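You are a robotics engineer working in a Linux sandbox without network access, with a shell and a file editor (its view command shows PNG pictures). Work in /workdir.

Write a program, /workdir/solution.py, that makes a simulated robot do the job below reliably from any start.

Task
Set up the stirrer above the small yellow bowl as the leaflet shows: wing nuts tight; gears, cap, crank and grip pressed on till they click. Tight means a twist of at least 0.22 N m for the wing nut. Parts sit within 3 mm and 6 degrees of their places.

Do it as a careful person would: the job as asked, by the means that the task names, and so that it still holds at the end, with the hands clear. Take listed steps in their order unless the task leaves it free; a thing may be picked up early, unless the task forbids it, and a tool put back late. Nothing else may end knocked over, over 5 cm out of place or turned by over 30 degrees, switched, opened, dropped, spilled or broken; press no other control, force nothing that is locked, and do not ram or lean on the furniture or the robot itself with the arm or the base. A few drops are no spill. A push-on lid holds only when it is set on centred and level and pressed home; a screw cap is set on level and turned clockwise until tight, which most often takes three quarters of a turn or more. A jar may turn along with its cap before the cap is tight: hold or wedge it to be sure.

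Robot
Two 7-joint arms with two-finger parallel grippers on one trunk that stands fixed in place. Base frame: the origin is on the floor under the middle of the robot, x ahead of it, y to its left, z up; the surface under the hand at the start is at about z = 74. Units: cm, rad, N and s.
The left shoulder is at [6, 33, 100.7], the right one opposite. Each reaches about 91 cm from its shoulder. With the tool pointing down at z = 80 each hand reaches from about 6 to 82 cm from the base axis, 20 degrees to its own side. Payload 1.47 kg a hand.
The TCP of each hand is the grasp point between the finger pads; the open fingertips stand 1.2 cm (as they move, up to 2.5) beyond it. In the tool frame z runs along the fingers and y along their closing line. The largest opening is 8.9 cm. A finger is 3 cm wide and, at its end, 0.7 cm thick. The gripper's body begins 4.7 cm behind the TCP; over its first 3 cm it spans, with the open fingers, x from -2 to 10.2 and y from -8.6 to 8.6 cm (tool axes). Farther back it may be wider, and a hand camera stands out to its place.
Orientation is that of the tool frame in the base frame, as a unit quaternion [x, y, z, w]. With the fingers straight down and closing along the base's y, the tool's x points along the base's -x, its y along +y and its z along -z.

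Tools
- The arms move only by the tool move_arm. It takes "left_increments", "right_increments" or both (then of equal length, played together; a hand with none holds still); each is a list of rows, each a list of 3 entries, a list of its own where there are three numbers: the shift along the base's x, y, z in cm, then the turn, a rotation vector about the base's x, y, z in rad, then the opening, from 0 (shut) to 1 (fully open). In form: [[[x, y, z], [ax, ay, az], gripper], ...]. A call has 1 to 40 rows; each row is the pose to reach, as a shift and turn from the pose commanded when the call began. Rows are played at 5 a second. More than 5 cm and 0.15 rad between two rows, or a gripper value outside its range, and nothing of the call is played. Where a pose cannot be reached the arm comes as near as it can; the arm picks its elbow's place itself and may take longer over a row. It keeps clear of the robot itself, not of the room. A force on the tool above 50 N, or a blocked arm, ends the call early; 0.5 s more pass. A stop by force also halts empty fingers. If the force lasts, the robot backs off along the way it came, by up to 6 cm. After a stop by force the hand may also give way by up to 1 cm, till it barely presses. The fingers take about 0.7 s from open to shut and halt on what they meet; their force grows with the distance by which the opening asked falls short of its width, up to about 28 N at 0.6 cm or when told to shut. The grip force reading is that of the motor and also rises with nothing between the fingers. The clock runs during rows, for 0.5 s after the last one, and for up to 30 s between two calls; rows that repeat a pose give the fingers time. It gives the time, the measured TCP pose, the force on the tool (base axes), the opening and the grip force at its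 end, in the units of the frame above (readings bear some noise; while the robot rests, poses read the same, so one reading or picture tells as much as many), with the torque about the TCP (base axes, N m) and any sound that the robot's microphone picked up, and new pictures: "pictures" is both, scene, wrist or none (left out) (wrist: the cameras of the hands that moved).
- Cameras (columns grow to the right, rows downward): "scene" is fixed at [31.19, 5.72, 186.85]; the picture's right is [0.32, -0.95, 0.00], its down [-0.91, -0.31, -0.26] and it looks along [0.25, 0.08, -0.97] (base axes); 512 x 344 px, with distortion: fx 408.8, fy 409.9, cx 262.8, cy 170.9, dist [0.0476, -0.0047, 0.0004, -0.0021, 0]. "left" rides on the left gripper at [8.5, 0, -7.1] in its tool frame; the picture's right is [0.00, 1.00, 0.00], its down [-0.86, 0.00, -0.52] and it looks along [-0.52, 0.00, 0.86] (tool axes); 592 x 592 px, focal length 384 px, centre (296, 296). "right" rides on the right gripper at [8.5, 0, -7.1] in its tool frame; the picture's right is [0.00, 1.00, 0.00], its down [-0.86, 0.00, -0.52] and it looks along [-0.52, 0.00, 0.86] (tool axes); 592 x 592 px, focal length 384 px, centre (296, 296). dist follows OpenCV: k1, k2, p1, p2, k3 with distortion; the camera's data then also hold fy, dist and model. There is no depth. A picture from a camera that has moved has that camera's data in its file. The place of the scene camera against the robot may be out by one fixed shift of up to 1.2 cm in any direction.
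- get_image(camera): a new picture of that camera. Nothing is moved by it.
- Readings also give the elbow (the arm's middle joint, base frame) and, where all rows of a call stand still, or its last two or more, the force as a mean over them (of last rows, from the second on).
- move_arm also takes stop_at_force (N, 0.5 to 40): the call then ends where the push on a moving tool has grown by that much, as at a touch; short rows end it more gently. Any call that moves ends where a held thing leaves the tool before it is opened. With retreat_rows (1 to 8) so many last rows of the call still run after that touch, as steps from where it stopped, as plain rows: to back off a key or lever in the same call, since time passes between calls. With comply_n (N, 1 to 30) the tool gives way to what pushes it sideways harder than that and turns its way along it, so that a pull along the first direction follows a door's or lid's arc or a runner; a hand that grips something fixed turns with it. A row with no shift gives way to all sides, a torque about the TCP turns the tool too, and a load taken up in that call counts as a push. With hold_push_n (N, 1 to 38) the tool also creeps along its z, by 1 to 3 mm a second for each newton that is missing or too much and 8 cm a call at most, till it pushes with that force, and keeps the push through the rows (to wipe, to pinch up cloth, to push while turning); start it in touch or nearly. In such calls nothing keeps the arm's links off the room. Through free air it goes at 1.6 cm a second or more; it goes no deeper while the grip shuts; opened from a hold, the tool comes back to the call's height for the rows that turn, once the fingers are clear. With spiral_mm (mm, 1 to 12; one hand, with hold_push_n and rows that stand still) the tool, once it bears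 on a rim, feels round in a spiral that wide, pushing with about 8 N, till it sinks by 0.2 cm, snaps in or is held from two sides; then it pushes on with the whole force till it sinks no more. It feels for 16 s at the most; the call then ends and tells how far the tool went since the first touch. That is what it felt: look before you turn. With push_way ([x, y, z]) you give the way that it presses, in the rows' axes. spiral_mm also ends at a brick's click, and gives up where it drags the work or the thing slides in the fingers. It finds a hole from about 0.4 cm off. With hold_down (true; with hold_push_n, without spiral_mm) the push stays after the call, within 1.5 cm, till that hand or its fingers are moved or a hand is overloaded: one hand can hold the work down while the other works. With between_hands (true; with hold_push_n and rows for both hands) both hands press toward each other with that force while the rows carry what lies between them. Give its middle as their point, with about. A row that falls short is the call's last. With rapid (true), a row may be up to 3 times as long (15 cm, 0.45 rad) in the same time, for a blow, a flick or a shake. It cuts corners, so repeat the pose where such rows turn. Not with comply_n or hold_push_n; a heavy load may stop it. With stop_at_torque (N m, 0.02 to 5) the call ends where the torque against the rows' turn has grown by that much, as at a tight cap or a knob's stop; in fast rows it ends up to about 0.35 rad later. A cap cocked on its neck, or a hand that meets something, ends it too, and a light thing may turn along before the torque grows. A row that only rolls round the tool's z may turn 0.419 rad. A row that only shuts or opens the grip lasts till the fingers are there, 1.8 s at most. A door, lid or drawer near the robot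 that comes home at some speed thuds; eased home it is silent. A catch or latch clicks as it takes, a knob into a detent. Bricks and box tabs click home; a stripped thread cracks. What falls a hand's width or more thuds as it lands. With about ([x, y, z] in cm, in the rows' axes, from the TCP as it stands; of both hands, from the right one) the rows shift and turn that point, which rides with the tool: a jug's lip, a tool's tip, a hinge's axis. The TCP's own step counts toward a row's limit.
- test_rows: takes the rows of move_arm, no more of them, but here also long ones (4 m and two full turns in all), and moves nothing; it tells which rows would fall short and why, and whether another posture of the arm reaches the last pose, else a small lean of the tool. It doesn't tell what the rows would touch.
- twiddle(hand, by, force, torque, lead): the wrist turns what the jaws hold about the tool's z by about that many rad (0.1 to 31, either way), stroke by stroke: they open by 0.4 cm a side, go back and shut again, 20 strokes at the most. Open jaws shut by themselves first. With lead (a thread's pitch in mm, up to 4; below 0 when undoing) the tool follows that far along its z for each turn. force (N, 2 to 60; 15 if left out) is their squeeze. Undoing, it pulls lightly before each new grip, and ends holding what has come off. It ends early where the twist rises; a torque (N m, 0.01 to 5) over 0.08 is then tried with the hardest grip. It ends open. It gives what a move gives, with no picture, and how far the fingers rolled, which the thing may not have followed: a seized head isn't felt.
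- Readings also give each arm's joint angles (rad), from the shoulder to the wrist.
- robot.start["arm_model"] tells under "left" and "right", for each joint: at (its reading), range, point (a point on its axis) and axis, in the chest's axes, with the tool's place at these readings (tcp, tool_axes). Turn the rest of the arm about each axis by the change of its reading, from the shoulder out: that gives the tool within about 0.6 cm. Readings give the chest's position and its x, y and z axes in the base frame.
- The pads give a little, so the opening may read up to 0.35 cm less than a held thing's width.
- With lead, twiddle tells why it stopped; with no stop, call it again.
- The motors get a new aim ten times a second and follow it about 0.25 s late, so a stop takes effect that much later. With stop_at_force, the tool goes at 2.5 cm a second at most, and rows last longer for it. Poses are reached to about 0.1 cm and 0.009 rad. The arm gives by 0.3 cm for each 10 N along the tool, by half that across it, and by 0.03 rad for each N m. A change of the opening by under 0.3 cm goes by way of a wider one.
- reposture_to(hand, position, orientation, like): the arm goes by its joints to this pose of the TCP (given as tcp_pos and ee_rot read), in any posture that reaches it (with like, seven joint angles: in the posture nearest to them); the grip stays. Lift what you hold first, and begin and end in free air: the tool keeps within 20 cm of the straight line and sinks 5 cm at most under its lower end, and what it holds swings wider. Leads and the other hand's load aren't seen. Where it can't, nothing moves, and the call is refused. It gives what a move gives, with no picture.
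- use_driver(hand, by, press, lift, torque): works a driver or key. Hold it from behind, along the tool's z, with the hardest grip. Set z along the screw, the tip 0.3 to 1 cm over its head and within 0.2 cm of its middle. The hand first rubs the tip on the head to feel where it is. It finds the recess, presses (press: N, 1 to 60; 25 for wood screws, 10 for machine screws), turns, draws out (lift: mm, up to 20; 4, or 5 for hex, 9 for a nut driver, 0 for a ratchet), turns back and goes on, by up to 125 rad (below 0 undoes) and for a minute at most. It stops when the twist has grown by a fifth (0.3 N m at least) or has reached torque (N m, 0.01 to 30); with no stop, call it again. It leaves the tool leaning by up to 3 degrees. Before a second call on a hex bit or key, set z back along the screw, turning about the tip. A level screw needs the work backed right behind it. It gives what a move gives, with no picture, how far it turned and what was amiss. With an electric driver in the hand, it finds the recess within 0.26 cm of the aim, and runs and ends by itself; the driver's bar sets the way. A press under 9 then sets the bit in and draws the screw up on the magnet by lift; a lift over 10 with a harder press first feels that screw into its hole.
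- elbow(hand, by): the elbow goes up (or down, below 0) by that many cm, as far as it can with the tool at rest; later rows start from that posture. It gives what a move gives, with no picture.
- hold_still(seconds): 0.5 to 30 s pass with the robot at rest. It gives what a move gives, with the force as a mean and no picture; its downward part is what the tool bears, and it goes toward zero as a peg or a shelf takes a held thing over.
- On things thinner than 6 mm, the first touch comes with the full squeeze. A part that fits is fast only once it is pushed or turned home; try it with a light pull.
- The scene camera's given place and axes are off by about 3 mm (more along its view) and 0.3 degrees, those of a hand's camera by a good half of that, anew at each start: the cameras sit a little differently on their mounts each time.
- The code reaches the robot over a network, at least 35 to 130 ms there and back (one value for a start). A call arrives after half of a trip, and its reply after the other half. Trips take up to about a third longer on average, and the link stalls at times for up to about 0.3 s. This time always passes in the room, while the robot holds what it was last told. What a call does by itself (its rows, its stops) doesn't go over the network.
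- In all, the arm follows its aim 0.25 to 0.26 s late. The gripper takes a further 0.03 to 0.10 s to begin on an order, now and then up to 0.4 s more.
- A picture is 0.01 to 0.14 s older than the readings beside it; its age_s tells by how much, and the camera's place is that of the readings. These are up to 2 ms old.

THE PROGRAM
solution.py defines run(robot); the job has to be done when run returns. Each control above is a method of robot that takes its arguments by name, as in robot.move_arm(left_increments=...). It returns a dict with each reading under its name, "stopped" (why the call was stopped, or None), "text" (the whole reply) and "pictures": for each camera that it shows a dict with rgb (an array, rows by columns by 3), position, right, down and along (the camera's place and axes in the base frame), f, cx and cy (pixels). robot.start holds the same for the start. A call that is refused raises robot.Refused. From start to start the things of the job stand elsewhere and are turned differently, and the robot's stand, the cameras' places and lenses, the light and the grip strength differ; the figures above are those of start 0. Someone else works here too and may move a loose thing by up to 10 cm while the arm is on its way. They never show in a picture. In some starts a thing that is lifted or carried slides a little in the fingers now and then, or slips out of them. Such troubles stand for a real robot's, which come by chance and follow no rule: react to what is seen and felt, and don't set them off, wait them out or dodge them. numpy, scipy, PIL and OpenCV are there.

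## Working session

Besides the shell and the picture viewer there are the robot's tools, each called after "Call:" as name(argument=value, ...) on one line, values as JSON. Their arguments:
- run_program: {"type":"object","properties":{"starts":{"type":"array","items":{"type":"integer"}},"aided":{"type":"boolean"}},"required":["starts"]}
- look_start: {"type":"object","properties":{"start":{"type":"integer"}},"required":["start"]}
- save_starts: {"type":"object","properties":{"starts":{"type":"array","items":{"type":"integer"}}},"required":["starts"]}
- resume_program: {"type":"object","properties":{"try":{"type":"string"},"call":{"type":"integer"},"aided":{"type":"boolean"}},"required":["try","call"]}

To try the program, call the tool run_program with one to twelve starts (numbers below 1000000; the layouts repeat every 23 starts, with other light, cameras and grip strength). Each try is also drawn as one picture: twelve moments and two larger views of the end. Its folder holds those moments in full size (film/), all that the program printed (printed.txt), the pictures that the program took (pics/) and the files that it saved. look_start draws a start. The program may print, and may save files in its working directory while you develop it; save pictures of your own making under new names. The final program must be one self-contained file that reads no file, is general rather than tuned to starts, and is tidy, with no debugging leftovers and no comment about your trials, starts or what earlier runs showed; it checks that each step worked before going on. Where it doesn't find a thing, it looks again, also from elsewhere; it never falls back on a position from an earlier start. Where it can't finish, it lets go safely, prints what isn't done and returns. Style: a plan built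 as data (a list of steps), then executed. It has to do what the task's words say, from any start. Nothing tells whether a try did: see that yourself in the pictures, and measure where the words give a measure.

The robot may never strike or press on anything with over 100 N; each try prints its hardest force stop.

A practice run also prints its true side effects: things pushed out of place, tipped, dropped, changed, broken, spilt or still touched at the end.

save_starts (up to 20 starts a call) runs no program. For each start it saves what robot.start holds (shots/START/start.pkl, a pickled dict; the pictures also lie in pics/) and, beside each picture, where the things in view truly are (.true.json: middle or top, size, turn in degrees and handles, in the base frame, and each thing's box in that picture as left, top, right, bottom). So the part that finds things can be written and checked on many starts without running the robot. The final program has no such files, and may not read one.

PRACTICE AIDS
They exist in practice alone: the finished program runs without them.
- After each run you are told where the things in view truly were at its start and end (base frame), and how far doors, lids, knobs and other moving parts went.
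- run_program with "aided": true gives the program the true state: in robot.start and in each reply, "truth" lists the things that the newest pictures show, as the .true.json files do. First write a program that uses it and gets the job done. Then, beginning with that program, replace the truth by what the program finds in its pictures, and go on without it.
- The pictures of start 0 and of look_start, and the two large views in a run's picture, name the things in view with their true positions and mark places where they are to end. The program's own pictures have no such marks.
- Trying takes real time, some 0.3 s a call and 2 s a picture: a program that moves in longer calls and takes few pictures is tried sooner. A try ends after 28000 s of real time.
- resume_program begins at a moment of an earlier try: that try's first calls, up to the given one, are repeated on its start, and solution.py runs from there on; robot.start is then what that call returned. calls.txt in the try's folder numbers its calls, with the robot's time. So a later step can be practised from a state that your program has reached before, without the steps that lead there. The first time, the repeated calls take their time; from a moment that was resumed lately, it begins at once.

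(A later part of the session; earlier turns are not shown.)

```bash
cd /workdir; sed -n 1,420p src/70_work.py
```

```text
# ---------------------------------------------------------------- the work

@dataclass(eq=False)
class Step:
    """One part of the leaflet and its place on a part mounted before."""

    name: str
    shape: Shape
    carrier: str
    seat: np.ndarray        # its pose in the carrier's frame
    depth: float            # how far it slides down to get there
    finish: str = "set"     # "set", "screw" or "press"
    stop: float = 0.0       # how far above its seat the sliding ends
    enough: float = 0.0     # from how far above its seat it falls home by itself
    checks: dict = field(default_factory=dict)      # what it may disturb, and how that is seen to after it


LEVEL = np.array([1, 1, 0, 0, 0, 1])    # the parts of a move that leave a thing on its level
DOWNWARD = [0, 0, -1]
PECKS = np.array([(0, 0, 0)] + [(radius * math.cos(angle), radius * math.sin(angle), 0)
                                for radius, count in ((1, 6), (1.9, 11)) for angle in np.arange(count) * 10 * np.pi / count])
GIVE = 0.015            # cm for each N across the tool
RIM_SHIFT = 0.1         # how far a bowl that hangs by its rim moves away from the hand as it is set down
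ASKEW = 0.07            # the turn from which a part is mounted anew
THREAD_LENGTH, THREAD_START, THREAD_PITCH, NUT_TORQUE = 1.47, 0.75, 0.125, 0.33


def nearest_spin(pose, like):
    """A pose turned about its own z to be as like another as it can."""
    left = pose[:3, :3].T @ like[:3, :3]
    return pose @ turn(Z * math.atan2(left[1, 0] - left[0, 1], left[0, 0] + left[1, 1]))


def refit(thing, view, others, prior, reaches=(8, 6, 4, 3, 2, 2)):
    """The thing as a view shows it."""
    trial = Thing(thing.shape, thing.pose)
    fit([trial], [view], [other for other in others if other is not thing], reaches, [prior])
    if not thing.shape.period:
        trial.pose = nearest_spin(trial.pose, thing.pose)
    return trial


def in_hand_ways(tool):
    """Shifts along a tool's x and z, and turns about its x and y."""
    return np.kron(np.eye(2), tool[:3, :3].T)[[0, 2, 3, 4]]


def locate(thing, view, others, prior, moves):
    """Fits a thing from where it is thought to be and from the likeliest of some moves; returns its match and it."""
    others = [other for other in others if other is not thing]
    scores, pixels = edge_scores(thing, view, others, moves)
    starts = [thing.pose]
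    if pixels.shape[1] > 30:
        for _ in range(3):
            best = scores.argmax()
            starts.append(moves[best] @ thing.pose)
            scores[np.linalg.norm(pixels - pixels[best], axis=2).mean(1) < 5] = -np.inf
    fits = [refit(Thing(thing.shape, start), view, others, prior, (6, 4, 3, 2, 2)) for start in starts]
    merits = [edge_match([seen], [view], others) for seen in fits]
    best = int(np.argmax(np.add(merits, 0.06 * np.eye(len(fits))[0])))
    return merits[best], fits[best]


def apart(one, other, view):
    """How many pixels lie, on average, between two fits of a thing."""
    points = outline(other, view)[0]
    gaps = view.project(apply(one.pose @ inverse(other.pose), points)) - view.project(points)
    return np.linalg.norm(gaps, axis=1).sum() / max(len(points), 1)


def squared(part, hold, tool):
    """The pose of a part once the pads have centred its hold between them and turned it into their plane."""
    across, line = tool[:3, 1], part.pose @ hold.pose
    middle = apply(line, Z * hold.length / 2)
    spin = np.cross(across, line[:3, 2]) * (across @ line[:3, 2]) * (part.shape is not BOWL)
    return frame(middle - across * (across @ (middle - tool[:3, 3]))) @ turn(spin) @ frame(-middle) @ part.pose


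def wedging(gear, view):
    """The move, over its flange's edge, by which a view shows a gear's beater to lean in the bridge; or None."""
    def contrast(move):
        rings = view.project(apply(move @ gear.pose, [circle(radius, 0.8) for radius in (2.5, 3.05)]))
        inside, outside = (view.sample(view.tones, rings)[..., 0] - view.arm.tint[0]).clip(0, 0.25).mean(1)
        return inside - outside

    edges = [gear.carrier.pose @ spin @ shift(x=FLANGE) for spin in spins(np.pi / 8)]
    lean = max((edge @ turn(Y * 0.25) @ inverse(edge) for edge in edges), key=contrast)
    return lean if contrast(lean) > contrast(np.eye(4)) + 0.05 else None


def tipped(shape):
    """Ways to let go of a thing from which it may fall into its first rest, the least tipped first."""
    pitch, roll = shape.rests[0]
    ways = ((1, 0), (-1, 0), (0, 1), (0, -1)) if shape.period else ((1, 0),)
    return [(pitch + angle * a, roll + angle * b) for angle in (0.5, 0.9, 1.2) for a, b in ways]


class Worker(Room):
    """Takes parts and mounts them."""

    def __init__(self, robot, plan):
        super().__init__(robot)
        self.plan, self.mounted, self.checked, self.cleared = plan, {}, {}, []

    def loose(self, shape=None):
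        return [thing for thing in self.things if thing.shape.holds and not thing.carrier and shape in (None, thing.shape)]

    def place_for(self, step):
        period = 0.0 if step.finish == "screw" else step.shape.period
        tilt = {"set": 1.6, "press": 0.8, "screw": 0.0}[step.finish]
        drop = 0.0 if step.finish == "press" else step.stop
        return Place(self.planned(step.carrier).pose @ step.seat, period, step.depth, drop, tilt)

    def step_named(self, name):
        return next(step for step in self.plan if step.name == name)

    def planned(self, name):
        """A part as it is mounted, or as it will be."""
        if name in self.mounted:
            return self.mounted[name]
        step = self.step_named(name)
        return Thing(step.shape, self.planned(step.carrier).pose @ step.seat)

    def next_step(self, shape=None):
        return next((step for step in self.plan if shape in (None, step.shape) and step.name not in self.mounted), None)

    def site(self, step):
        """What stays on the table, and the stirrer as it will stand before a step."""
        fixtures = [thing for thing in self.things if not thing.shape.holds] + self.feet
        return fixtures + [self.planned(earlier.name) for earlier in self.plan[:self.plan.index(step)]]

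    def resting_places(self, arm, thing, rest):
        """Free places on the table where an arm could put a thing down, the handiest first."""
        others = [other for other in self.things if other is not thing] + self.site(self.plan[-1])
        shape, tree = thing.shape, cKDTree(Obstacles(others).cloud[:, :2])
        spots = corners(np.arange(32, 72, 3), np.arange(-60, 76, 3), (TABLE,))
        reaches = np.array([np.linalg.norm((spots - each.chain.points[0])[:, :2], axis=1) for each in self.arms])
        clear = tree.query(spots[:, :2])[0]
        far = reaches.max(0) if arm is self.right else np.abs(reaches[0] - 46) + 50
        upright, tried = not shape.period and rest == (0, 0), []
        for k in np.argsort(np.maximum(far, 58) - 2 * np.minimum(clear, 10)):
            if clear[k] < 4 or any(np.linalg.norm(spots[k] - spot) < 7 for spot in tried):
                continue
            for yaw in [0] if upright else np.arange(0, shape.period or 2 * np.pi, np.pi / 4):
                pose = resting(shape, rest, yaw, spots[k, :2])
                points = apply(pose, shape.cloud)
                if tree.query(points[:, :2])[0].min() > 2.5 and inset(points, self.borders).min() > 6:
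                    tried.append(spots[k])
                    yield Place(pose, shape.period)

    def route(self, part, step, around, ahead, good=0.0):
        """The cost and the Pick of the best way from where a part lies straight to its place."""
        place = self.place_for(step)
        return best_pick(picks(self.arms, part, around, place.tilt, MAKESHIFT), place, ahead, good)

    def moves(self, part, candidates, around, rest, count, drop=None):
        """Picks and resting places by which a part comes to lie in one way, or is dropped from it."""
        for arm in dict.fromkeys(pick.arm for pick in candidates):
            own = [pick for pick in candidates if pick.arm is arm]
            for stop in itertools.islice(self.resting_places(arm, part, rest), count):
                if drop is None:
                    pick = best_pick(own[:24], stop, around, 2.5)[1]
                else:
                    stop.drop, stop.steady = drop, False
                    pick = best_pick(sorted(own, key=lambda pick: steepness(stop.pose @ pick.grasp))[:6], stop, around, 9)[1]
                if pick:
                    yield pick, stop

    def plan_move(self, part):
        """A Pick and a resting place, if possible one from which the part can be mounted; or None."""
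        around, step, shape = self.obstacles(part), self.next_step(part.shape), part.shape
        candidates = []
        for styles in STYLES, *ODD_STYLES:
            candidates = candidates or sorted(picks(self.arms, part, around, styles=styles), key=lambda pick: pick.cost)
        ahead, mountable, others = Obstacles(self.site(step)), [], []
        present = min(shape.rests, key=lambda rest: np.linalg.norm((resting(shape, rest, 0) - levelled(part))[2, :3]))
        for rest in dict.fromkeys([shape.rests[0], present]):
            for pick, stop in self.moves(part, candidates, around, rest, 24):
                there = Thing(shape, stop.pose)
                ready = self.route(there, step, around, ahead, 3.0)[0] < 3.0
                if ready and not self.is_crowded(there):
                    return pick, stop
                (mountable if ready else others).append((pick, stop))
        tips = itertools.product(tipped(shape), (0.0, 1.5, 3.0)) if part.pose[2, 2] < 0.5 and not shape.wires else ()
        dropped = (move for rest, drop in tips for move in self.moves(part, candidates, around, rest, 16, drop))
        farther = (move for rest in shape.rests for move in self.moves(part, candidates, around, rest, 100))
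        return next(itertools.chain(mountable, dropped, others, farther), None)

    def lying_on(self, part):
        """The loose things that lie on a part."""
        tree = cKDTree(part.cloud)
        for other in self.loose():
            gaps, nearest = tree.query(other.cloud)
            rise = (other.cloud - part.cloud[nearest])[gaps < 0.7, 2]
            if other is not part and len(rise) and rise.mean() > 0.15:
                yield other

    def in_the_way(self, part):
        """A loose thing that keeps a part from being taken well, or None."""
        def is_free(*without):
            return any(picks(self.arms, part, self.obstacles(part, *without), most_cost=LAST_RESORT))

        tree = cKDTree(part.cloud)
        near = [] if is_free() else sorted(self.loose(), key=lambda other: tree.query(other.cloud)[0].min())[1:4]
        return next((other for other in near if other.shape is not BOWL and is_free(other)), None)

    def move_aside(self, part, patience=2):
        """Puts a part in a handier place, or first what keeps it from being taken; whether there is a way to."""
        if patience and any(self.move_aside(other, patience - 1) for other in self.lying_on(part)):
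            return True
        move = self.plan_move(part)
        other = patience and (not move or move[0].hold.cost >= LAST_RESORT) and self.in_the_way(part)
        if other and self.move_aside(other, patience - 1):
            return True
        if move:
            self.trace("route", part, pick=move[0], direct=False)
            self.take(move[0], part)
            self.put_down(move[0].arm, move[1])
        return bool(move) or self.push_out(part)

    def push_out(self, part):
        """Pushes a part that cannot be gripped into the open with the fingertips; whether there is a way to."""
        around = self.obstacles(part)
        ways = ((arm, reach_behind(arm, part, step, around), step)
                for step in slides(part, around, self.borders) for arm in self.arms if part.shape.colour)
        arm, reach, step = next((way for way in ways if way[1]), (None, None, None))
        if reach:
            self.trace(f"push {part.shape.name} {arm.name} {step.round(1)} steep {steepness(reach.pose):.1f}")
            arm.shunned.append(reach.pose)
            self.travel(arm, reach.hover, reach.joints, 0)
            arm.set_width(0)
            arm.glide(reach.pose, pace=0.5, stop_at_force=4)
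            if not arm.stopped:
                arm.glide(frame(step) @ reach.pose, pace=0.5, stop_at_force=4)
                part.pose = frame((arm.pose - reach.pose)[:3, 3]) @ part.pose
            arm.glide(arm.pose @ shift(z=-HOVER), pace=1.5)
            self.rise(arm, 3)
            self.forget(part)
        return bool(reach)

    def others(self, thing):
        return [other for other in self.things if other is not thing]

    def forget(self, part):
        """Gives up what was known of a part, and looks for it round where it was."""
        self.things.remove(part)
        if part.doubts > 2 and part.merit < 0.55:
            self.phantoms.append(part.heart)
        found = self.search(part.shape, [part.heart])
        if found and np.linalg.norm(found.heart - part.heart) < 0.6:
            found.doubts = part.doubts + 1

    def take(self, pick, part):
        arm, hold, reach = pick.arm, pick.hold, pick.reach
        part.pose = levelled(part) @ reach.spin
        arm.shunned.append(reach.pose)
        self.travel(arm, reach.hover, reach.joints, reach.opening)
        view, others, span = arm.picture(), self.others(part), np.linspace(-1, 1, 13)
        moves = moves_about(part.heart, np.eye(6)[[0, 1, 5]], span, span,
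                            0.5 * span if part.shape is NUT else 0.2 * span[::3])
        seen = locate(part, view, others, FLAT, moves)[1]
        self.trace("hover", seen, view, part.pose)
        if match(seen, [view], others) < SURE - 0.1 * part.doubts:
            self.forget(part)
            raise Trouble(f"the {part.shape.name} is not where it was")
        part.pose = seen.pose
        goal = off_table(part.pose @ pick.grasp, hold.width)
        if self.clearance(arm, goal @ shift(z=-4), arm.width, part) > NARROW:
            arm.aim(goal @ shift(z=-4), opening=reach.opening)
        else:
            arm.set_width(reach.opening)
            arm.aim(goal @ shift(z=-4), stop_at_force=5)
        if not arm.stopped:
            arm.glide(goal, pace=0.5, stop_at_force=5)
        if not arm.stopped:
            arm.set_width(0)
        self.trace("closed", part)
        if arm.stopped or arm.width < 0.2 or abs(arm.width + 0.1 - hold.width) > 0.5 or not self.anchor(arm, part, hold):
            arm.set_width(reach.opening)
            arm.glide(reach.hover, pace=1.5)
            self.forget(part)
            raise Trouble(f"the fingers missed the {part.shape.name}")
        if part.shape is NUT:
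            self.unscrew(arm)
        self.lift(arm)
        arm.shunned.pop()

    def anchor(self, arm, part, hold):
        """Measures how the fingers have closed on a part that still lies; whether it is there."""
        part.pose = squared(part, hold, arm.pose)
        view, others, span = arm.picture(), self.others(part), np.linspace(-1, 1, 11)
        pads, axes = apply(part.pose @ hold.pose, Z * hold.length / 2), part.pose[:3, :3]
        if part.shape is BOWL:
            shifts, turns = (0.15, 0.15, 0.1), (0.03, 0.03, 0.05)
            moves = moves_about(pads, in_hand_ways(arm.pose)[1:], 0.5 * span, 0.1 * span, 0.1 * span)
        else:
            shifts, turns = (0.1, 0.1, 0.01), (0.001, 0.001, 0.05)
            moves = moves_about(pads, [*np.eye(6)[:2], (0, 0, 0, *axes[:, 2])], 0.3 * span, 0.3 * span,
                                0.15 * span * bool(part.shape.period))
        lever = pads - part.pose[:3, 3]
        prior = stiffness((*shifts, 9, 9, 9), lever=lever) + stiffness((9, 9, 9, *turns), axes, lever)
        merit, seen = locate(part, view, others, prior, moves)
        self.trace("anchor", seen, view, part.pose)
        if merit > 0.3:
            part.pose = seen.pose
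        hidden = len(outline(part, view, others)[0]) < 30
        if hidden or merit > 0.3 - 0.1 * part.doubts or part.shape.colour and colour_match(part, view) > 0.4:
            arm.held, arm.grasp, arm.source = part, inverse(part.pose) @ arm.pose, part.pose
        return arm.held is part

    def lift(self, arm):
        """Draws the held part clear of what is round it: straight up, or else back along the fingers."""
        obstacles, ways = self.obstacles(), []
        for way in Z, unit(0.3 * Z - arm.pose[:3, 2]):
            gaps = [obstacles.gap(frame(way * length) @ arm.held.pose, arm.held.shape.solids + arm.held.shape.wires)
                    for length in range(20)]
            poses = [frame(way * length) @ arm.pose for length in range(20)]
            length = next((k for k in range(4, 20) if gaps[k] > 2.8), 7)
            tightest = min(obstacles.gap(pose, hand_solids(arm.width), 0.8) for pose in poses[2:length])
            ways.append((2 * min(min(gaps[1:length]) - gaps[0], 0) + tightest + 0.15 * (way is Z), poses[length]))
        arm.glide(max(ways, key=lambda way: way[0])[1], pace=1.5, rest=0)
        arm.check_way()

    def follow_slide(self, arm, view):
        """Takes account of how the held part has moved in the fingers; whether that is clear."""
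        part, rim = arm.held, arm.held.shape is BOWL
        pads, span = apply(arm.pose, Z * (tip_reach(arm.width) - 1)), np.linspace(-1, 1, 9)
        ways, axes, lever = in_hand_ways(arm.pose), arm.pose[:3, :3], pads - part.pose[:3, 3]
        prior = stiffness((0.3, 0.1, 0.3, 0.1, 0.1, 0.03) if rim else (0.1, 0.02, 0.3, 0.003, 0.1, 0.01), axes, lever)
        moves = moves_about(pads, [np.r_[-Z, 0, 0, 0], *ways[1:]], np.arange(-0.5, 0.9, 0.1),
                            (-0.3, 0, 0.3) if rim else (0,), 0.1 * span if rim else (0,), np.arange(-0.4, 0.41, 0.025))
        merit, seen = locate(part, view, (), prior, moves)
        steady = refit(part, view, (), stiffness((0.04, 0.02, 0.04, 0.001, 0.001, 0.003), axes, lever), (3, 2, 2))
        doubtful = merit < edge_match([steady], [view]) + 0.1 or apart(seen, steady, view) < 2
        if merit < 0.3 or doubtful and not rim:
            seen = steady
        clear = len(outline(seen, view)[0]) < 50 or edge_match([seen], [view]) > 0.22
        if not clear:
            moves = moves_about(pads, ways[[0, 1, 3]], np.arange(-1.2, 1.3, 0.15), np.arange(-0.6, 2, 0.15), 0.1 * span[::2])
            swings = np.arange(-1.4, 1.5, 0.2)
            fits = [locate(Thing(part.shape, swing @ part.pose), view, (), prior, moves)[1]
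                    for swing in moves_about(pads, ways[3:], swings)]
            merits = [match(thing, [view]) for thing in fits] - 0.1 * np.abs(swings)
            if merits.max() > SURE:
                seen, clear = fits[merits.argmax()], True
        self.trace("held", seen, view, part.pose)
        part.pose, arm.grasp = seen.pose, inverse(seen.pose) @ arm.pose
        return clear

    def follow_stirrer(self, view):
        """Takes account of how the stirrer has been shifted; whether the view leaves no doubt that it is there."""
        if "crank" in self.mounted:
            self.follow_turn(self.mounted["crank"], view)
        parts = list(self.mounted.values())
        whole, others = joined(parts), [thing for thing in self.things if thing not in parts]
        if len(outline(whole, view, others)[0]) < 120:
            return True
        span = np.linspace(-1, 1, 15)
        moves = moves_about(whole.pose[:3, 3], np.eye(6)[[0, 1, 5]], 1.4 * span, 1.4 * span, 0.1 * span)
        merit, seen = locate(whole, view, others, stiffness((0.15, 0.15, 0.002, 0.0002, 0.0002, 0.01)), moves)
        self.trace(f"stirrer {merit:.2f} {len(outline(whole, view, others)[0])} {difference(seen.pose, self.base.pose)[[0, 1, 2, 5]].round(2)}")
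        if merit > 0.25:
            self.move_along(self.base, seen.pose)
        return merit > 0.2

    def follow_turn(self, part, view):
        """Takes account of how far a mounted part has been turned on its pin."""
        turned = [Thing(part.shape, part.pose @ turn(Z * angle)) for angle in np.arange(0, 2 * np.pi, 0.05)]
        others, prior = self.others(part), stiffness((0.1, 0.1, 0.02, 0.005, 0.005, 0.2))
        starts = part, max(turned, key=lambda thing: colour_match(thing, view))
        seen = max((refit(start, view, others, prior) for start in starts), key=lambda seen: match(seen, [view], others))
        self.trace("turned", seen, view, part.pose)
        if match(seen, [view], others) > max(SURE - 0.1, match(part, [view], others)):
            self.move_along(part, moved(part.pose, difference(seen.pose, part.pose) * LEVEL))

    def refit_carrier(self, thing, view):
        """Fits a thing that takes other parts."""
        if thing.shape.tips:
            spreads = (0.07, 0.07, 0.002, 0.0002, 0.0002, 0.005) if thing is self.base else (
                0.1, 0.1, 0.005, 0.001, 0.001, 0.05)
            seen = refit(Thing(thing.shape.tips, thing.pose), view, self.others(thing), stiffness(spreads), (6, 4, 3, 2, 2))
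        else:
            seen = refit(thing, view, self.things, stiffness((0.05, 0.05, 0.01, 0.001, 0.001, 0.004)), (4, 3, 2, 2))
        self.trace("carrier", seen, view, thing.pose)
        self.move_along(thing, seen.pose)

    def borne_by(self, thing):
        """A thing and all that it carries."""
        return [thing] + [each for other in self.things if other.carrier is thing for each in self.borne_by(other)]

    def move_along(self, thing, pose):
        """Gives a thing a new pose, and moves what it carries with it."""
        change = pose @ inverse(thing.pose)
        for other in self.borne_by(thing):
            other.pose = change @ other.pose

    def find_base_again(self):
        """Looks for the stirrer round where it stood."""
        before = self.base.pose
        views = self.two_looks(before[:3, 3])
        if not views or all(map(self.follow_stirrer, views)):
            return
        others = [thing for thing in self.things if thing not in self.mounted.values()]
        pose = find_large(BASE, views, before[:2, 3], (14, 14), others).pose
        self.move_along(self.base, pose @ turn(Z * np.pi * (pose[:3, 0] @ before[:3, 0] < 0)))
        if not all(map(self.follow_stirrer, views)):
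            self.move_along(self.base, before)

    def bring(self, arm, place):
        """Carries what the hand holds to above a place, high enough to see past it if it can; returns the Reach."""
        reach = reach_place(arm, place, arm.width, arm.grasp, self.obstacles())
        if not reach:
            raise Trouble("the place is out of reach")
        poses = [raised(reach.hover, height) for height in (0, 3, 8)]
        postures, within = arm.chain.solve(poses, near=reach.joints)
        target = apply(place.pose, circle(0.5, place.depth + arm.held.shape.points[:, 2].min()))
        for k, pose in enumerate(poses):
            back = arm.grasp @ inverse(pose)
            eye, points = apply(arm.grasp, MOUNT[:3, 3]), apply(back, target)
            within[k] &= not any(solid.hides(eye, points, 0.2).any() for solid in arm.held.shape.solids)
```

```bash
cd /workdir; sed -n 420,810p src/70_work.py
```

```text
            within[k] &= not any(solid.hides(eye, points, 0.2).any() for solid in arm.held.shape.solids)
        arm.shunned.append(reach.pose)
        self.travel(arm, poses[within.argmax()], postures[within.argmax()])
        arm.shunned.pop()
        return reach

    def let_go(self, arm, opening, height):
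        part, arm.held = arm.held, None
        arm.set_width(opening)
        back = arm.pose @ shift(z=-4.5)
        arm.glide(back, pace=1.2, rest=0, **({} if self.clearance(arm, back, opening, part) > 0 else {"stop_at_force": 7}))
        self.rise(arm, height, part)

    def put_down(self, arm, place):
        """Lowers the held part on a place till it bears; if it has moved much in the fingers, looks where it lies."""
        part, grasp = arm.held, arm.grasp
        reach = self.bring(arm, place)
        known = self.follow_slide(arm, arm.picture()) and alike(arm.grasp, grasp)
        goal = raised(place.pose @ reach.spin @ (arm.grasp if known else grasp), place.drop)
        if known:
            arm.glide(raised(goal, 1.2))
            arm.check_way()
        arm.glide(raised(goal, -0.3), pace=0.2, stop_at_force=3)
        self.trace("down", part, None, place.pose @ reach.spin)
        known &= abs(arm.pose[2, 3] - goal[2, 3]) < 0.7 and not arm.slipped
        self.let_go(arm, reach.opening, 4)
        part.pose = place.pose @ reach.spin
        if not (known and place.steady):
            self.forget(part)

    def sink(self, arm, goal, free_torque=None):
        """Lowers the tool to a pose, unless the held part bears on something; whether it is there freely."""
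        start = arm.pose[2, 3] - goal[2, 3]
        slow = np.linspace(min(start, 0.8), 0, 7)
        heights = [*np.linspace(start, slow[0], int(np.ceil((start - slow[0]) / 2)) + 1)[1:], *slow[1:]]
        arm.follow([raised(goal, height) for height in heights], stop_at_force=4)
        self.trace("sunk", arm.held, None, goal @ inverse(arm.grasp))
        return arm.pose[2, 3] - goal[2, 3] < 0.2 and (
            free_torque is None or np.linalg.norm((arm.torque - free_torque)[:2]) < 0.15)

    def slide_on(self, arm, step, seat):
        """Lowers the held part over the edges on its way, pecking round where it catches; whether it gets there."""
        goal, torque, spacing = seat @ arm.grasp, arm.torque, 0.16
        edges = np.arange(step.depth - 0.3, 0, -0.3) if step.shape is BRIDGE else (
            step.depth - 0.4 - np.array((0, THREAD_LENGTH) if step.carrier == "base" else (0,)))
        for level in [*edges[edges > step.stop + 0.2], step.stop - 0.05]:
            for count, offset in enumerate(spacing * PECKS):
                trial = frame(offset) @ goal
                if count:
                    arm.follow([raised(arm.commanded, 0.15), raised(trial, (arm.pose - goal)[2, 3] + 0.15)])
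                free = self.sink(arm, raised(trial, level), torque if level > 0 else None)
                if arm.slipped:
                    return False
                if arm.snapped or not free and (arm.pose - goal)[2, 3] < step.enough:
                    return True
                goal = frame((GIVE * arm.force + 0.7 * offset * free) * (1, 1, 0)) @ goal
                if free:
                    break
            else:
                return step.finish == "set" and (arm.pose - goal)[2, 3] < 0.7
            spacing = 0.08
        return True

    def press(self, arm, seat):
        """Pushes the held part down, harder and harder while it bears on its place; whether it snaps home."""
        if self.sink(arm, raised(arm.pose, seat[2, 3] - 0.6 - arm.held.pose[2, 3])):
            return arm.snapped
        for force in (10, 14, 20):
            if not arm.snapped and not arm.slipped and arm.held.pose[2, 3] > seat[2, 3] - 0.7:
                arm.play(STILL * 6, hold_push_n=force, push_way=DOWNWARD)
                self.trace(f"pressed {force}", arm.held, None, seat)
        return arm.snapped

    def strokes(self, arm, seat, height, sense, **options):
        """Turns the held nut down (sense 1) or up (-1) about the axis that the hand feels; yields after each half turn."""
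        nut = arm.held
        axis = frame(np.r_[nut.pose[:2, 3], seat[2, 3]], seat[:3, :3])
        for _ in range(22):
            stroke = np.clip(2.0 - sense * arm.chain.roll_sense * arm.joints[6], 0.2, np.pi)
            poses = [turned_about(axis, -sense * angle) @ arm.pose for angle in np.linspace(0, stroke, 24)[1:]]
            arm.follow(poses, hold_push_n=3, push_way=[0, 0, -sense], **options)
            self.trace("stroke", nut, None, axis)
            yield nut.pose[2, 3] - seat[2, 3]
            yielded = (arm.pose - poses[-1])[:3, 3] + GIVE * arm.force
            axis = frame(yielded * (0.4, 0.4, 0) * (stroke > 2)) @ axis
            height = np.clip(height - sense * THREAD_PITCH * stroke / (2 * np.pi), 0, THREAD_START)
            arm.held = None
            arm.set_width(5.6)
            nut.pose = nearest_spin(raised(axis, height), nut.pose)
            tool = nearest_spin(nut.pose @ grasp_on(NUT.holds[0], 0), arm.pose)
            arm.follow([tool @ turn(-Z * sense * angle) for angle in [*np.linspace(0, np.pi, 9), np.pi, np.pi]],
                       [5.6] * 10 + [0], rapid=True)
            arm.held, arm.grasp = nut, inverse(nut.pose) @ arm.pose

    def screw(self, arm, seat):
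        """Screws the held nut down till the twist says that it is tight; whether it is."""
        return any(height < 0.25 and "torque" in (arm.stopped or "")
                   for height in self.strokes(arm, seat, THREAD_START, 1, stop_at_torque=NUT_TORQUE))

    def unscrew(self, arm):
        """Screws the held nut off, if it sits on a rod."""
        for seat in [self.place_for(step).pose for step in self.plan if step.shape is NUT]:
            x, y, z = apply(inverse(seat), arm.held.pose[:3, 3])
            if math.hypot(x, y) < 0.4 and abs(z) < THREAD_LENGTH:
                if not any(height > THREAD_LENGTH for height in self.strokes(arm, seat, z, -1)):
                    self.let_go(arm, 5.6, 4)
                    raise Trouble("the wing nut does not come off")

    def crank_back(self, arm):
        """Turns the crank by its grip to where the leaflet shows it."""
        crank, start = self.mounted["crank"], arm.pose
        angle = np.clip(difference(self.place_for(self.step_named("crank")).pose, crank.pose)[5], -0.8, 0.8)
        if abs(angle) > 0.03:
            arm.follow([turned_about(crank.pose, share * angle) @ start for share in np.r_[np.linspace(0.1, 1, 10), 1]],
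                       stop_at_force=5)
            self.move_along(crank, turned_about(crank.pose, difference(arm.pose, start)[5]) @ crank.pose)

    def line_up(self, arm, step):
        """Carries the held part to above its place, till neither has moved on the way; returns the Reach."""
        for _ in range(4):
            place, grasp = self.place_for(step), arm.grasp
            reach = self.bring(arm, place)
            view = arm.picture()
            if not self.follow_slide(arm, view):
                raise Trouble(f"the {step.name} has moved in the fingers")
            if not self.follow_stirrer(view):
                self.find_base_again()
            elif alike(self.place_for(step).pose, place.pose) and alike(inverse(arm.grasp), inverse(grasp), 2.5):
                self.refit_carrier(self.mounted[step.carrier], view)
                return reach
        raise Trouble(f"the place of the {step.name} is not clear")

    def set_on(self, arm, step):
        """Carries the held part to its place and slides it on; returns the Reach, the seat and whether it is on."""
        reach = self.line_up(arm, step)
        seat = self.mounted[step.carrier].pose @ step.seat @ reach.spin @ shift(y=RIM_SHIFT * (step.shape is BOWL))
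        above = raised(seat @ arm.grasp, step.depth + 0.4)
        arm.glide(raised(above, 2), rest=0)
        arm.check_way()
        arm.aim(above, pace=0.5, stop_at_force=6)
        self.trace("above", arm.held, None, raised(seat, step.depth + 0.4))
        if arm.stopped and not arm.slipped and arm.pose[2, 3] > above[2, 3] + 0.7:
            raise Trouble(f"something is in the way of the {step.name}")
        on = not arm.slipped and self.slide_on(arm, step, seat)
        return reach, seat, on and (step.finish != "press" or arm.snapped or self.press(arm, seat))

    def draw_off(self, arm, step, seat):
        """Lifts the held part off its place again; whether it comes."""
        arm.glide(raised(arm.pose, seat[2, 3] + step.depth + 1.5 - arm.held.pose[2, 3]), pace=0.5, stop_at_force=7)
        return not arm.stopped

    def mount(self, arm, step):
        part, arm.snapped = arm.held, False
        for _ in range(2):
            reach, seat, on = self.set_on(arm, step)
            if on or arm.slipped or not self.draw_off(arm, step, seat):
                break
            arm.shunned.append(reach.pose)
        else:
            raise Trouble(f"the {step.name} does not go on")
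        fast = step.finish == "set" or on and (step.finish == "press" or self.screw(arm, seat))
        if fast and step.carrier == "crank":
            self.crank_back(arm)
        self.let_go(arm, reach.opening, max(step.depth - 2, 3))
        self.confirm(arm, step, part, fast)

    def glances(self, arm, spot):
        """Pictures of a spot: from where the hand is, if it points down, and then from two sides."""
        if steepness(arm.pose) < 0.85:
            yield arm.picture()
        for more in 0, 1.6:
            view = self.look(arm, spot, 24, yaw_of(arm.pose @ DOWN) + more, -0.3)
            if view:
                yield view

    def seen_at(self, step, part, seat, views):
        """A part as some views show it at its seat, or caught on the way there."""
        others, play, fits = self.others(part), 0.3 if step.shape is BOWL else 0.1, []
        for height in 0, 1.2, max(step.depth - THREAD_LENGTH, 0.5), step.depth:
            seen = Thing(step.shape, raised(seat, height))
            fit([seen], views, others, (8, 6, 4, 3, 2, 2), [stiffness((play, play, 0.1, 0.02, 0.02, 0.2))])
            seen.pose = seen.pose if step.shape.period else nearest_spin(seen.pose, seat)
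            seen.merit = match(seen, views, others) + 0.1 * (height == 0)
            fits.append(seen)
        return max(fits, key=lambda seen: seen.merit)

    def confirm(self, arm, step, part, fast):
        """Looks whether a part sits in its place, and notes it as mounted or as loose."""
        carrier, views, seen = self.mounted[step.carrier], [], None
        for view in self.glances(arm, part.heart):
            views.append(view)
            self.follow_stirrer(view)
            seat = carrier.pose @ step.seat
            seat = nearest_spin(seat, part.pose) if step.finish == "screw" else seat
            seen = self.seen_at(step, part, seat, views)
            self.trace("mounted", seen, view, seat)
            error = difference(seen.pose, seat)
            seated = seen.merit > 0.45 and max(np.linalg.norm(error[:2]), abs(error[2]), 2.7 * np.linalg.norm(error[3:])) < 0.23
            if fast and (seated or step.finish != "set"):
                part.pose = moved(seat, error * LEVEL * seated)
                part.carrier, self.mounted[step.name] = carrier, part
                for thing in carrier, part:
                    if thing.shape.tips:
                        self.refit_carrier(thing, view)
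                return
        if seen and seen.merit > 0.5:
            part.pose = seen.pose
        else:
            self.forget(part)
        raise Trouble(f"the {step.name} is not home")

    def free_hands(self):
        """Puts down whatever a hand still holds after a trouble, or looks for what it has lost."""
        arm = self.active
        part = arm.held
        if arm.slipped:
            arm.held = None
            self.rise(arm, 4, part)
            self.forget(part)
        elif part:
            self.lift(arm)
            self.put_down(arm, self.place_to_leave(arm))

    def place_to_leave(self, arm):
        """A free place on the table where the hand can easily let go of what it holds, or else where that lay."""
        part, around, found = arm.held, self.obstacles(), []
        for drop, rest in itertools.product((0, 0.6, 1.5), part.shape.rests):
            for stop in itertools.islice(self.resting_places(arm, part, rest), 16):
                stop.drop = drop
                reach = reach_place(arm, stop, arm.width, arm.grasp, around)
                if reach and reach.cost < 1.5:
                    return stop
                found += [(reach.cost + drop, stop)] if reach else []
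        return min(found, key=lambda option: option[0])[1] if found else Place(arm.source, part.shape.period)

    def advance(self, step):
        """Mounts a step's part, or does the next thing that is needed for that."""
        if not self.loose(step.shape):
            self.search_table(step.shape)
        place, parts = self.place_for(step), self.loose(step.shape)
        if not parts:
            self.phantoms.clear()
            raise Trouble(f"no {step.shape.name} is in sight")
        seat = cKDTree(apply(place.pose, step.shape.cloud))
        blockers = [other for other in self.loose() if other not in parts and seat.query(other.cloud)[0].min() < 0.7]
        free = [part for part in parts if not any(self.lying_on(part))]
        if not blockers and free:
            routes = []
            for part in free:
                around = self.obstacles(part)
                routes.append((*self.route(part, step, around, around), part))
            cost, pick, part = min(routes, key=lambda route: route[0])
            if pick:
                self.trace(f"route {cost:.1f}", part, pick=pick, direct=True)
                self.take(pick, part)
                return self.mount(pick.arm, step)
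        first = blockers or free or list(self.lying_on(parts[0]))
        if not any(map(self.move_aside, first)):
            self.forget(first[0])
            raise Trouble(f"there is no way to take the {first[0].shape.name}")

    def persist(self, name, action, tries):
        """Repeats an action, with free hands, till it tells that its work is done; whether it is."""
        for _ in range(tries):
            try:
                self.free_hands()
                if action():
                    return True
            except (Trouble, self.robot.Refused) as trouble:
                print(f"{name}: {trouble}")
                self.trace(f"!! {trouble}")
        return False

    def is_crowded(self, part):
        """Whether a part would be shut in by the stirrer, or could be taken only at the risk of disturbing it."""
        step = self.next_step(part.shape)
        gap = cKDTree(Obstacles(self.planned(each.name) for each in self.plan).cloud).query(part.cloud)[0].min()
        limit = LAST_RESORT
        if step.carrier == "base" and gap < 14:
            ways = itertools.islice(picks(self.arms, part, Obstacles(self.site(self.plan[0]))), 8)
            limit = min([limit] + [pick.cost + 0.3 for pick in ways])
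        return gap < 1.0 or not any(pick.cost < limit for pick in picks(self.arms, part, Obstacles(self.site(step))))

    def clear_site(self):
        """Moves one part that lies too near to where the stirrer goes; whether none is left."""
        for part in self.loose():
            if part.shape is not BOWL and self.cleared.count(part) < 2 and self.is_crowded(part):
                self.cleared.append(part)
                if self.move_aside(part):
                    return False
        return True

    def is_askew(self, step):
        """Whether a mounted part, looked at from both sides, has been turned out of its place."""
        part = self.mounted[step.name]
        for side in 1, -1:
            view = self.look(self.active, part.heart, 22, yaw_of(self.base.pose) + side * QUARTER, 0.1)
            if view:
                self.follow_stirrer(view)
                self.follow_turn(part, view)
            self.trace(f"askew {np.degrees(difference(part.pose, self.place_for(step).pose)[5]):.1f}")
            if abs(difference(part.pose, self.place_for(step).pose)[5]) < ASKEW:
                return False
        return True

    def check_clamps(self):
        """Looks at the rim clamps; from the first that is askew on, all counts as not done."""
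        for k, step in enumerate(self.plan):
            if step.shape is CLAMP and step.name in self.mounted and self.is_askew(step):
                print(f"{step.name}: it is askew and has to be mounted anew")
                for name in self.mounted.keys() & {later.name for later in self.plan[k:]}:
                    self.mounted.pop(name).carrier = None
        return True

    def press_level(self, gear, lean):
        """Presses the raised side of a leaning gear down with the fingertips, as far as it leans."""
        self.move_along(gear.carrier, lean @ gear.carrier.pose)
        try:
            ways = [(reach_high_side(arm, gear, self.obstacles()), arm) for arm in self.arms]
            reach, arm = min(ways, key=lambda way: way[0].cost if way[0] else np.inf)
            if not reach:
                raise Trouble("the leaning gear is out of reach")
            self.trace(f"right {arm.name} cost {reach.cost:.2f} steep {steepness(reach.pose):.2f}")
            arm.shunned.append(reach.pose)
            self.travel(arm, reach.hover, reach.joints, 0)
        finally:
            self.move_along(gear.carrier, inverse(lean) @ gear.carrier.pose)
        arm.set_width(0)
        arm.aim(reach.pose @ shift(z=-1), pace=1, stop_at_force=5)
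        if not arm.stopped:
            arm.glide(raised(inverse(lean) @ reach.pose, -0.4), pace=0.2, stop_at_force=6)
        self.trace("righted", gear)
        arm.glide(arm.pose @ shift(z=-6), pace=1.5)
        self.rise(arm, 4)

    def check_beaters(self):
        """Looks down on the gears, and rights a beater that is wedged aslant in the bridge."""
        view = self.look(self.active, self.mounted["bridge"].heart + 4 * Z, 22, pitch=-0.5)
        if not view or not self.follow_stirrer(view):
            self.find_base_again()
            raise Trouble("the gears are not in sight")
        for gear in self.mounted.values():
            lean = wedging(gear, view) if gear.shape is GEAR else None
            self.trace(*["lean", Thing(GEAR, gear.pose if lean is None else lean @ gear.pose), view, gear.pose] if gear.shape is GEAR else [""])
            if lean is not None:
                self.press_level(gear, lean)
                raise Trouble(f"the {gear.carrier.shape.name} stood aslant")
        return True

    def check_crank(self):
        """Looks at the crank, and turns it back by its grip if it is askew."""
        if not self.is_askew(self.step_named("crank")):
            return True
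        grip = self.mounted["grip"]
        pick = min(picks(self.arms, grip, self.obstacles(grip), 0.8), key=lambda pick: pick.cost, default=None)
        if pick:
            arm, reach = pick.arm, pick.reach
            self.travel(arm, reach.hover, reach.joints, reach.opening)
            arm.set_width(reach.opening)
            arm.glide(reach.pose, pace=0.5, stop_at_force=5)
            if not arm.stopped:
                arm.set_width(0)
                self.crank_back(arm)
            self.let_go(arm, reach.opening, 3)
        raise Trouble("the crank was askew")

    def prepare(self):
        """Finds the things and clears the stirrer's site; whether the work can begin."""
        if self.persist("survey", self.survey, 3):
            self.mounted["base"] = self.base
            self.persist("clearing", self.clear_site, 12)
        return bool(self.mounted)

    def perform(self, step):
        """Works at a step till it is done, and checks what it may have disturbed; whether the work can go on."""
        if not self.persist(step.name, lambda: self.advance(step) or step.name in self.mounted, 16):
            return False
        for name, check in step.checks.items():
            self.checked[name] = self.persist(step.name, functools.partial(check, self), 5)
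        return True

    def withdraw(self):
        """Puts down what is still held, and takes the working hand clear."""
        arm = self.active
        if not self.persist("withdrawing", lambda: self.park(arm) or True, 3) and arm.held:
            arm.glide(raised(arm.pose, TABLE + 3 - arm.pose[2, 3]), pace=0.5, stop_at_force=3)
            self.let_go(arm, FULL_WIDTH, 10)
```

```bash
cd /workdir; cat dev/x_trace.py | head -120; cat dev/x_1.py; cat dev/x_cock.py; cat dev/lg.sh dev/sum.sh; cat dev/final.py; cat dev/cp.py
```

```text
import pickle,time,re,traceback,os
LOG=open('log.txt','w',buffering=1); SHOTS=[]; STATE={'clock':0,'step':'','calls':0}
ALL={s.name:s for s in (BASE,RACK,STRIP,LEAFLET,BOWL,BRIDGE,POST)+LOOSE}
def f(v,n=2): return '['+' '.join(f'{x:.{n}f}' for x in np.ravel(v))+']'
def dd(a,b):
    d=difference(a,b); return f(d[:3])+f(np.degrees(d[3:]),1)
def log(*a): print(f"{STATE['clock']:5.0f}",*a,file=LOG)
class Counted:
    def __init__(s,r): s._r=r; s.start=r.start; s.Refused=r.Refused
    def __getattr__(s,n):
        def call(**k):
            STATE['calls']+=1; return getattr(s._r,n)(**k)
        return call
_note=Arm.note
def note(self,reply):
    _note(self,reply); STATE['clock']=reply['clock']
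    STATE.setdefault('keys',set(reply)); new=set(reply)-STATE['keys']
    STATE["keys"]|=new
    extra=[l for l in reply['text'].split('\n') if not re.match(r'(clock|left_|right_|chest|stops so far|stopped in|\w+ joints allow)',l) and l.strip()]
    st=re.sub(r'; the commanded.*|\(\w+ hand\)|stopped in ','',reply['stopped'] or '').replace('the force on the tool changed by as much as was asked','force')
    if reply['stopped'] and 'raw' not in STATE: STATE['raw']=1; log('RAW',reply['stopped'])
    if extra or st: log('      ~',st,'|',' / '.join(extra)[:200])
Arm.note=note
TRUE={}
def tell(reply):
    now={}
    for t in reply.get('truth') or []:
        if t['name'] in ('stirrer base','small folding bowl','stirrer bridge') or t['centre'][2]>76.5 and 'pillar' not in t['name']:
            key=(t['name'],tuple(t['centre']),t['yaw'],t['tilt'])
            if key not in TRUE: TRUE[key]=1; log('      T',t['name'],t['centre'],t['yaw'],t['tilt'])
_pic=Arm.picture
def pic(self):
    r=self.robot.get_image(camera=self.name); tell(r); return View(r['pictures'][self.name],self)
Arm.picture=pic
_vi=View.__init__
def vi(self,picture,arm):
    _vi(self,picture,arm); self.raw=picture
View.__init__=vi
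def trace(self,tag,thing=None,view=None,before=None,pick=None,direct=None):
    route=pick
    if thing is None: return tag and log(tag)
    if tag in('survey','search'):
        k=STATE[tag]=STATE.get(tag,0)+1
        pickle.dump([dict(v.raw,hand=v.arm.name,tag='s',width=v.width,offset=v.arm.camera_offset) for v in thing],open('views.pkl' if tag=='survey' and k==1 else f'{tag}{k}.pkl','wb'))
        pickle.dump({a.name:a.camera_offset for a in self.arms},open('offsets.pkl','wb'))
        return log(tag,len(self.things),[dd(a.camera_error,np.eye(4)) for a in self.arms] if tag=='survey' else '')
    arm=self.active; s=f'{tag} {thing.shape.name}'
    if route: s+=f' {route.arm.name} direct={direct} hold {thing.shape.holds.index(route.hold)} cost {route.cost:.2f} steep {steepness(route.reach.pose):.2f} open {route.reach.opening:.1f} at {f(thing.pose[:3,3],1)}'
    if before is not None: s+=' d'+dd(thing.pose,before)
    if view:
        v=view; O=[t for t in self.things if np.linalg.norm(t.pose-thing.pose)>0 and not(t.shape in(thing.shape,) or t.shape.tips is thing.shape)]
        s+=f' edge {edge_match([thing],[v],O):.2f}'+(f' col {colour_match(thing,v):.2f}' if thing.shape.colour else '')
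        if not hasattr(v,'number'):
            v.number=STATE['n']=STATE.get('n',0)+1; cv2.imwrite(f'v{v.number:03d}.png',v.rgb.astype(np.uint8)[...,::-1])
        s+=f' #{v.number}'
        name=thing.shape.name if thing.shape.name!='tips' else 'tips '+[n for n,x in ALL.items() if x.tips is thing.shape][0]
        SHOTS.append(dict(tag=tag,step=STATE['step'],n=v.number,shape=name,pose=thing.pose,before=before,cam={k:x for k,x in v.raw.items() if k!='rgb'},hand=v.arm.name,err=v.arm.camera_error,width=v.width,tool=arm.pose,tint=v.arm.tint,things=[(t.shape.name,t.pose) for t in self.things]))
        pickle.dump(SHOTS,open('shots.pkl','wb'))
    elif not route: s+=f' w {arm.width:.2f} F{f(arm.force,1)} T{f(arm.torque)} j7 {arm.joints[6]:.2f}'
    log('  ',s)
Room.trace=trace
class Saver(pickle.Pickler):
    def persistent_id(s,o):
        if isinstance(o,Counted): return ('robot',)
        if isinstance(o,list) and o and isinstance(o[0],Step): return ('plan',)
        if isinstance(o,Shape): return ('shape',o.name)
        if isinstance(o,type) and o.__name__ in('Worker','Arm','Chain','Thing'): return ('class',o.__name__)
def checkpoint(w,k):
    with open(f'cp{k:02d}.pkl','wb') as o: Saver(o).dump((w,STATE['calls']))
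    log(f'== cp{k:02d} call',STATE['calls'],STATE['step'])
def restore(path,robot):
    class Loader(pickle.Unpickler):
        def persistent_load(s,p): return robot if p[0]=='robot' else make_plan() if p[0]=='plan' else ALL[p[1]] if p[0]=='shape' else globals()[p[1]]
    w,STATE['calls']=Loader(open(path,'rb')).load()
    for a in w.arms:
        a.chain.roll_sense=np.sign(a.chain.axes[6]@a.chain.tool[:3,2]); a.opening=a.width; a.__dict__.setdefault('shunned',[])
    w.__dict__.setdefault('plan',make_plan()); w.__dict__.setdefault('cleared',[]); w.feet=[Thing(POST, shift(*arm.chain.points[0][:2], TABLE)) for arm in w.arms]
    return w
Arm.trace=lambda self,d: log('        aim',f(d[:3]),f(np.degrees(d[3:]),1))

_print=print
def print(*a,**k):
    if 'not done' in str(a[0]) or 'set up' in str(a[0]) or len(a)>1: _print(*a,**k)
def layout(robot):
    P={i:pickle.load(open(f'/workdir/dev/pos.pkl','rb'))[i] for i in range(23)}
    return min(P,key=lambda i:np.linalg.norm(np.subtract(P[i],robot.start['left_tcp_pos']+robot.start['right_tcp_pos'])))
_run,_perform=run,Worker.perform
def perform(w,step):
    k=w.plan.index(step); STATE['step']=step.name; checkpoint(w,k)
    return k<LAST and _perform(w,step)
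Worker.perform=perform
def run(robot):
    robot=Counted(robot)
    try:
        if not RESUME: return _run(robot)
        w=restore(f'/workdir/runs/{RESUME[0]}/cp{RESUME[1]:02d}.pkl',robot); pickle.dump({a.name:a.camera_offset for a in w.arms},open('offsets.pkl','wb'))
        w.plan[:]=make_plan()
        if 'PRE' in globals(): PRE(w)
        while (step:=w.next_step()):
            if not w.perform(step): print('not done',step.name); break
        w.withdraw()
    except Exception as e:
        log('!!',traceback.format_exc()[-900:]); _print('CRASH',repr(e))
_let=Worker.let_go; COCKED=set(); RNG=np.random.default_rng(int(time.time()*1000)%2**31)
def let(w,arm,opening,height):
    s=STATE['step']
    if arm.snapped and arm.held and arm.held.shape in (GEAR,CAP,CRANK,GRIP) and s not in COCKED and s in('left gear','right gear','cap','crank','grip'):
        COCKED.add(s); b=w.mounted['white beater' if s in('left gear','cap') else 'red beater']
        out=0 if b.shape is WHITE else np.pi
        yaw=yaw_of(w.base.pose)+out+RNG.uniform(-2.6,2.6); edge=frame(b.pose[:3,3])@turn(Z*yaw)@shift(x=FLANGE); start=arm.pose; held=arm.held.pose
        arm.follow([edge@turn(Y*a)@inverse(edge)@start for a in np.r_[np.linspace(0.02,0.27,14),0.27]],stop_at_force=7)
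        log('COCK',s,f'{np.degrees(yaw):.0f}',dd(arm.pose,start),f(arm.force,1),f(arm.torque))
        part=arm.held; _let(w,arm,opening,height); part.pose=held
    else: _let(w,arm,opening,height)
Worker.let_go=let
#!/bin/bash
# lg.sh run from to [grep -v pattern]
awk -v a=$2 -v b=$3 '$1>=a && $1<=b' /workdir/runs/$1/log.txt | grep -vE "${4:-^$}" | grep -vE '~ row [0-9]+ : force \| $' | sed -E 's/ +/ /g; s/-0\.0+([] ])/0\1/g; s/([[ ])0\.0+([] ])/\10\2/g; s/([[ ])0\.0+([] ])/\10\2/g; s/([[ -])0\.([0-9])/\1.\2/g; s/the readings are.*//; s/stopped \(.*//; s/direct=//; s/ j7.*//; s/^ //' | { [ -n "$TQ" ] && cat || sed -E 's/ T\[[^]]*\]//'; } | cut -c1-130
#!/bin/bash
# sum.sh batch : troubles and the number of sinks for each step
for r in /workdir/runs/$1_*; do echo "== $(basename $r): $(awk '/== cp/{if(n!="")printf "%s ",n; n=0} / sunk /{n++} END{print n}' $r/log.txt)"; grep -E '!!|RAWX|50 N|thud' $r/log.txt | sed -E 's/ +/ /g; s/the //g' | cut -c1-90 | awk '{k=$0; sub(/^ ?[0-9]+ /,"",k); if(k!=p) printf "%s;", $0; p=k} END{if(NR)print ""}'; done
import glob,re,ast,subprocess
text=''.join(open(p).read() for p in sorted(glob.glob('/workdir/src/*.py')))
text=''.join(l for l in text.splitlines(True) if not l.lstrip().startswith('self.trace('))
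ast.parse(text); assert 'trace' not in text
open('/workdir/solution.py','w').write(text.rstrip()+'\n')
print(subprocess.run('python -m pyflakes /workdir/solution.py',shell=True,capture_output=True,text=True).stdout, len(text.splitlines()),'lines')
exec(open('/workdir/dev/base.py').read())
import time
ALL=dict(SH); ALL[POST.name]=POST
def restore(run,k):
    class Loader(pickle.Unpickler):
        def persistent_load(s,p): return None if p[0]=='robot' else make_plan() if p[0]=='plan' else ALL[p[1]] if p[0]=='shape' else globals()[p[1]]
    w,_=Loader(open(f'/workdir/runs/{run}/cp{k:02d}.pkl','rb')).load(); w.trace=lambda *a,**k:None
    return w
def show(w):
    for t in w.things: print(' ',t.shape.name,t.heart.round(1),'z',t.pose[:3,2].round(2),'yaw %.0f'%np.degrees(yaw_of(t.pose)),'m %.2f'%t.merit,'on' if t.carrier else '')
```

```bash
cd /workdir; ls runs/032_start156 | head -50; tail -40 runs/032_start156/printed.txt | cut -c1-220
```

```text
calls.txt
cp00.pkl
cp01.pkl
cp02.pkl
cp03.pkl
cp04.pkl
cp05.pkl
cp06.pkl
cp07.pkl
cp08.pkl
cp09.pkl
cp10.pkl
cp11.pkl
cp12.pkl
cp13.pkl
cp14.pkl
cp15.pkl
cp16.pkl
film
film.png
log.txt
offsets.pkl
pics
printed.txt
search1.pkl
search2.pkl
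search3.pkl
search4.pkl
search5.pkl
search6.pkl
search7.pkl
search8.pkl
search9.pkl
shots.pkl
solution.py
v001.png
v002.png
v003.png
v004.png
v005.png
v006.png
v007.png
v008.png
v009.png
v010.png
v011.png
v012.png
v013.png
v014.png
v015.png
the stirrer is set up
```

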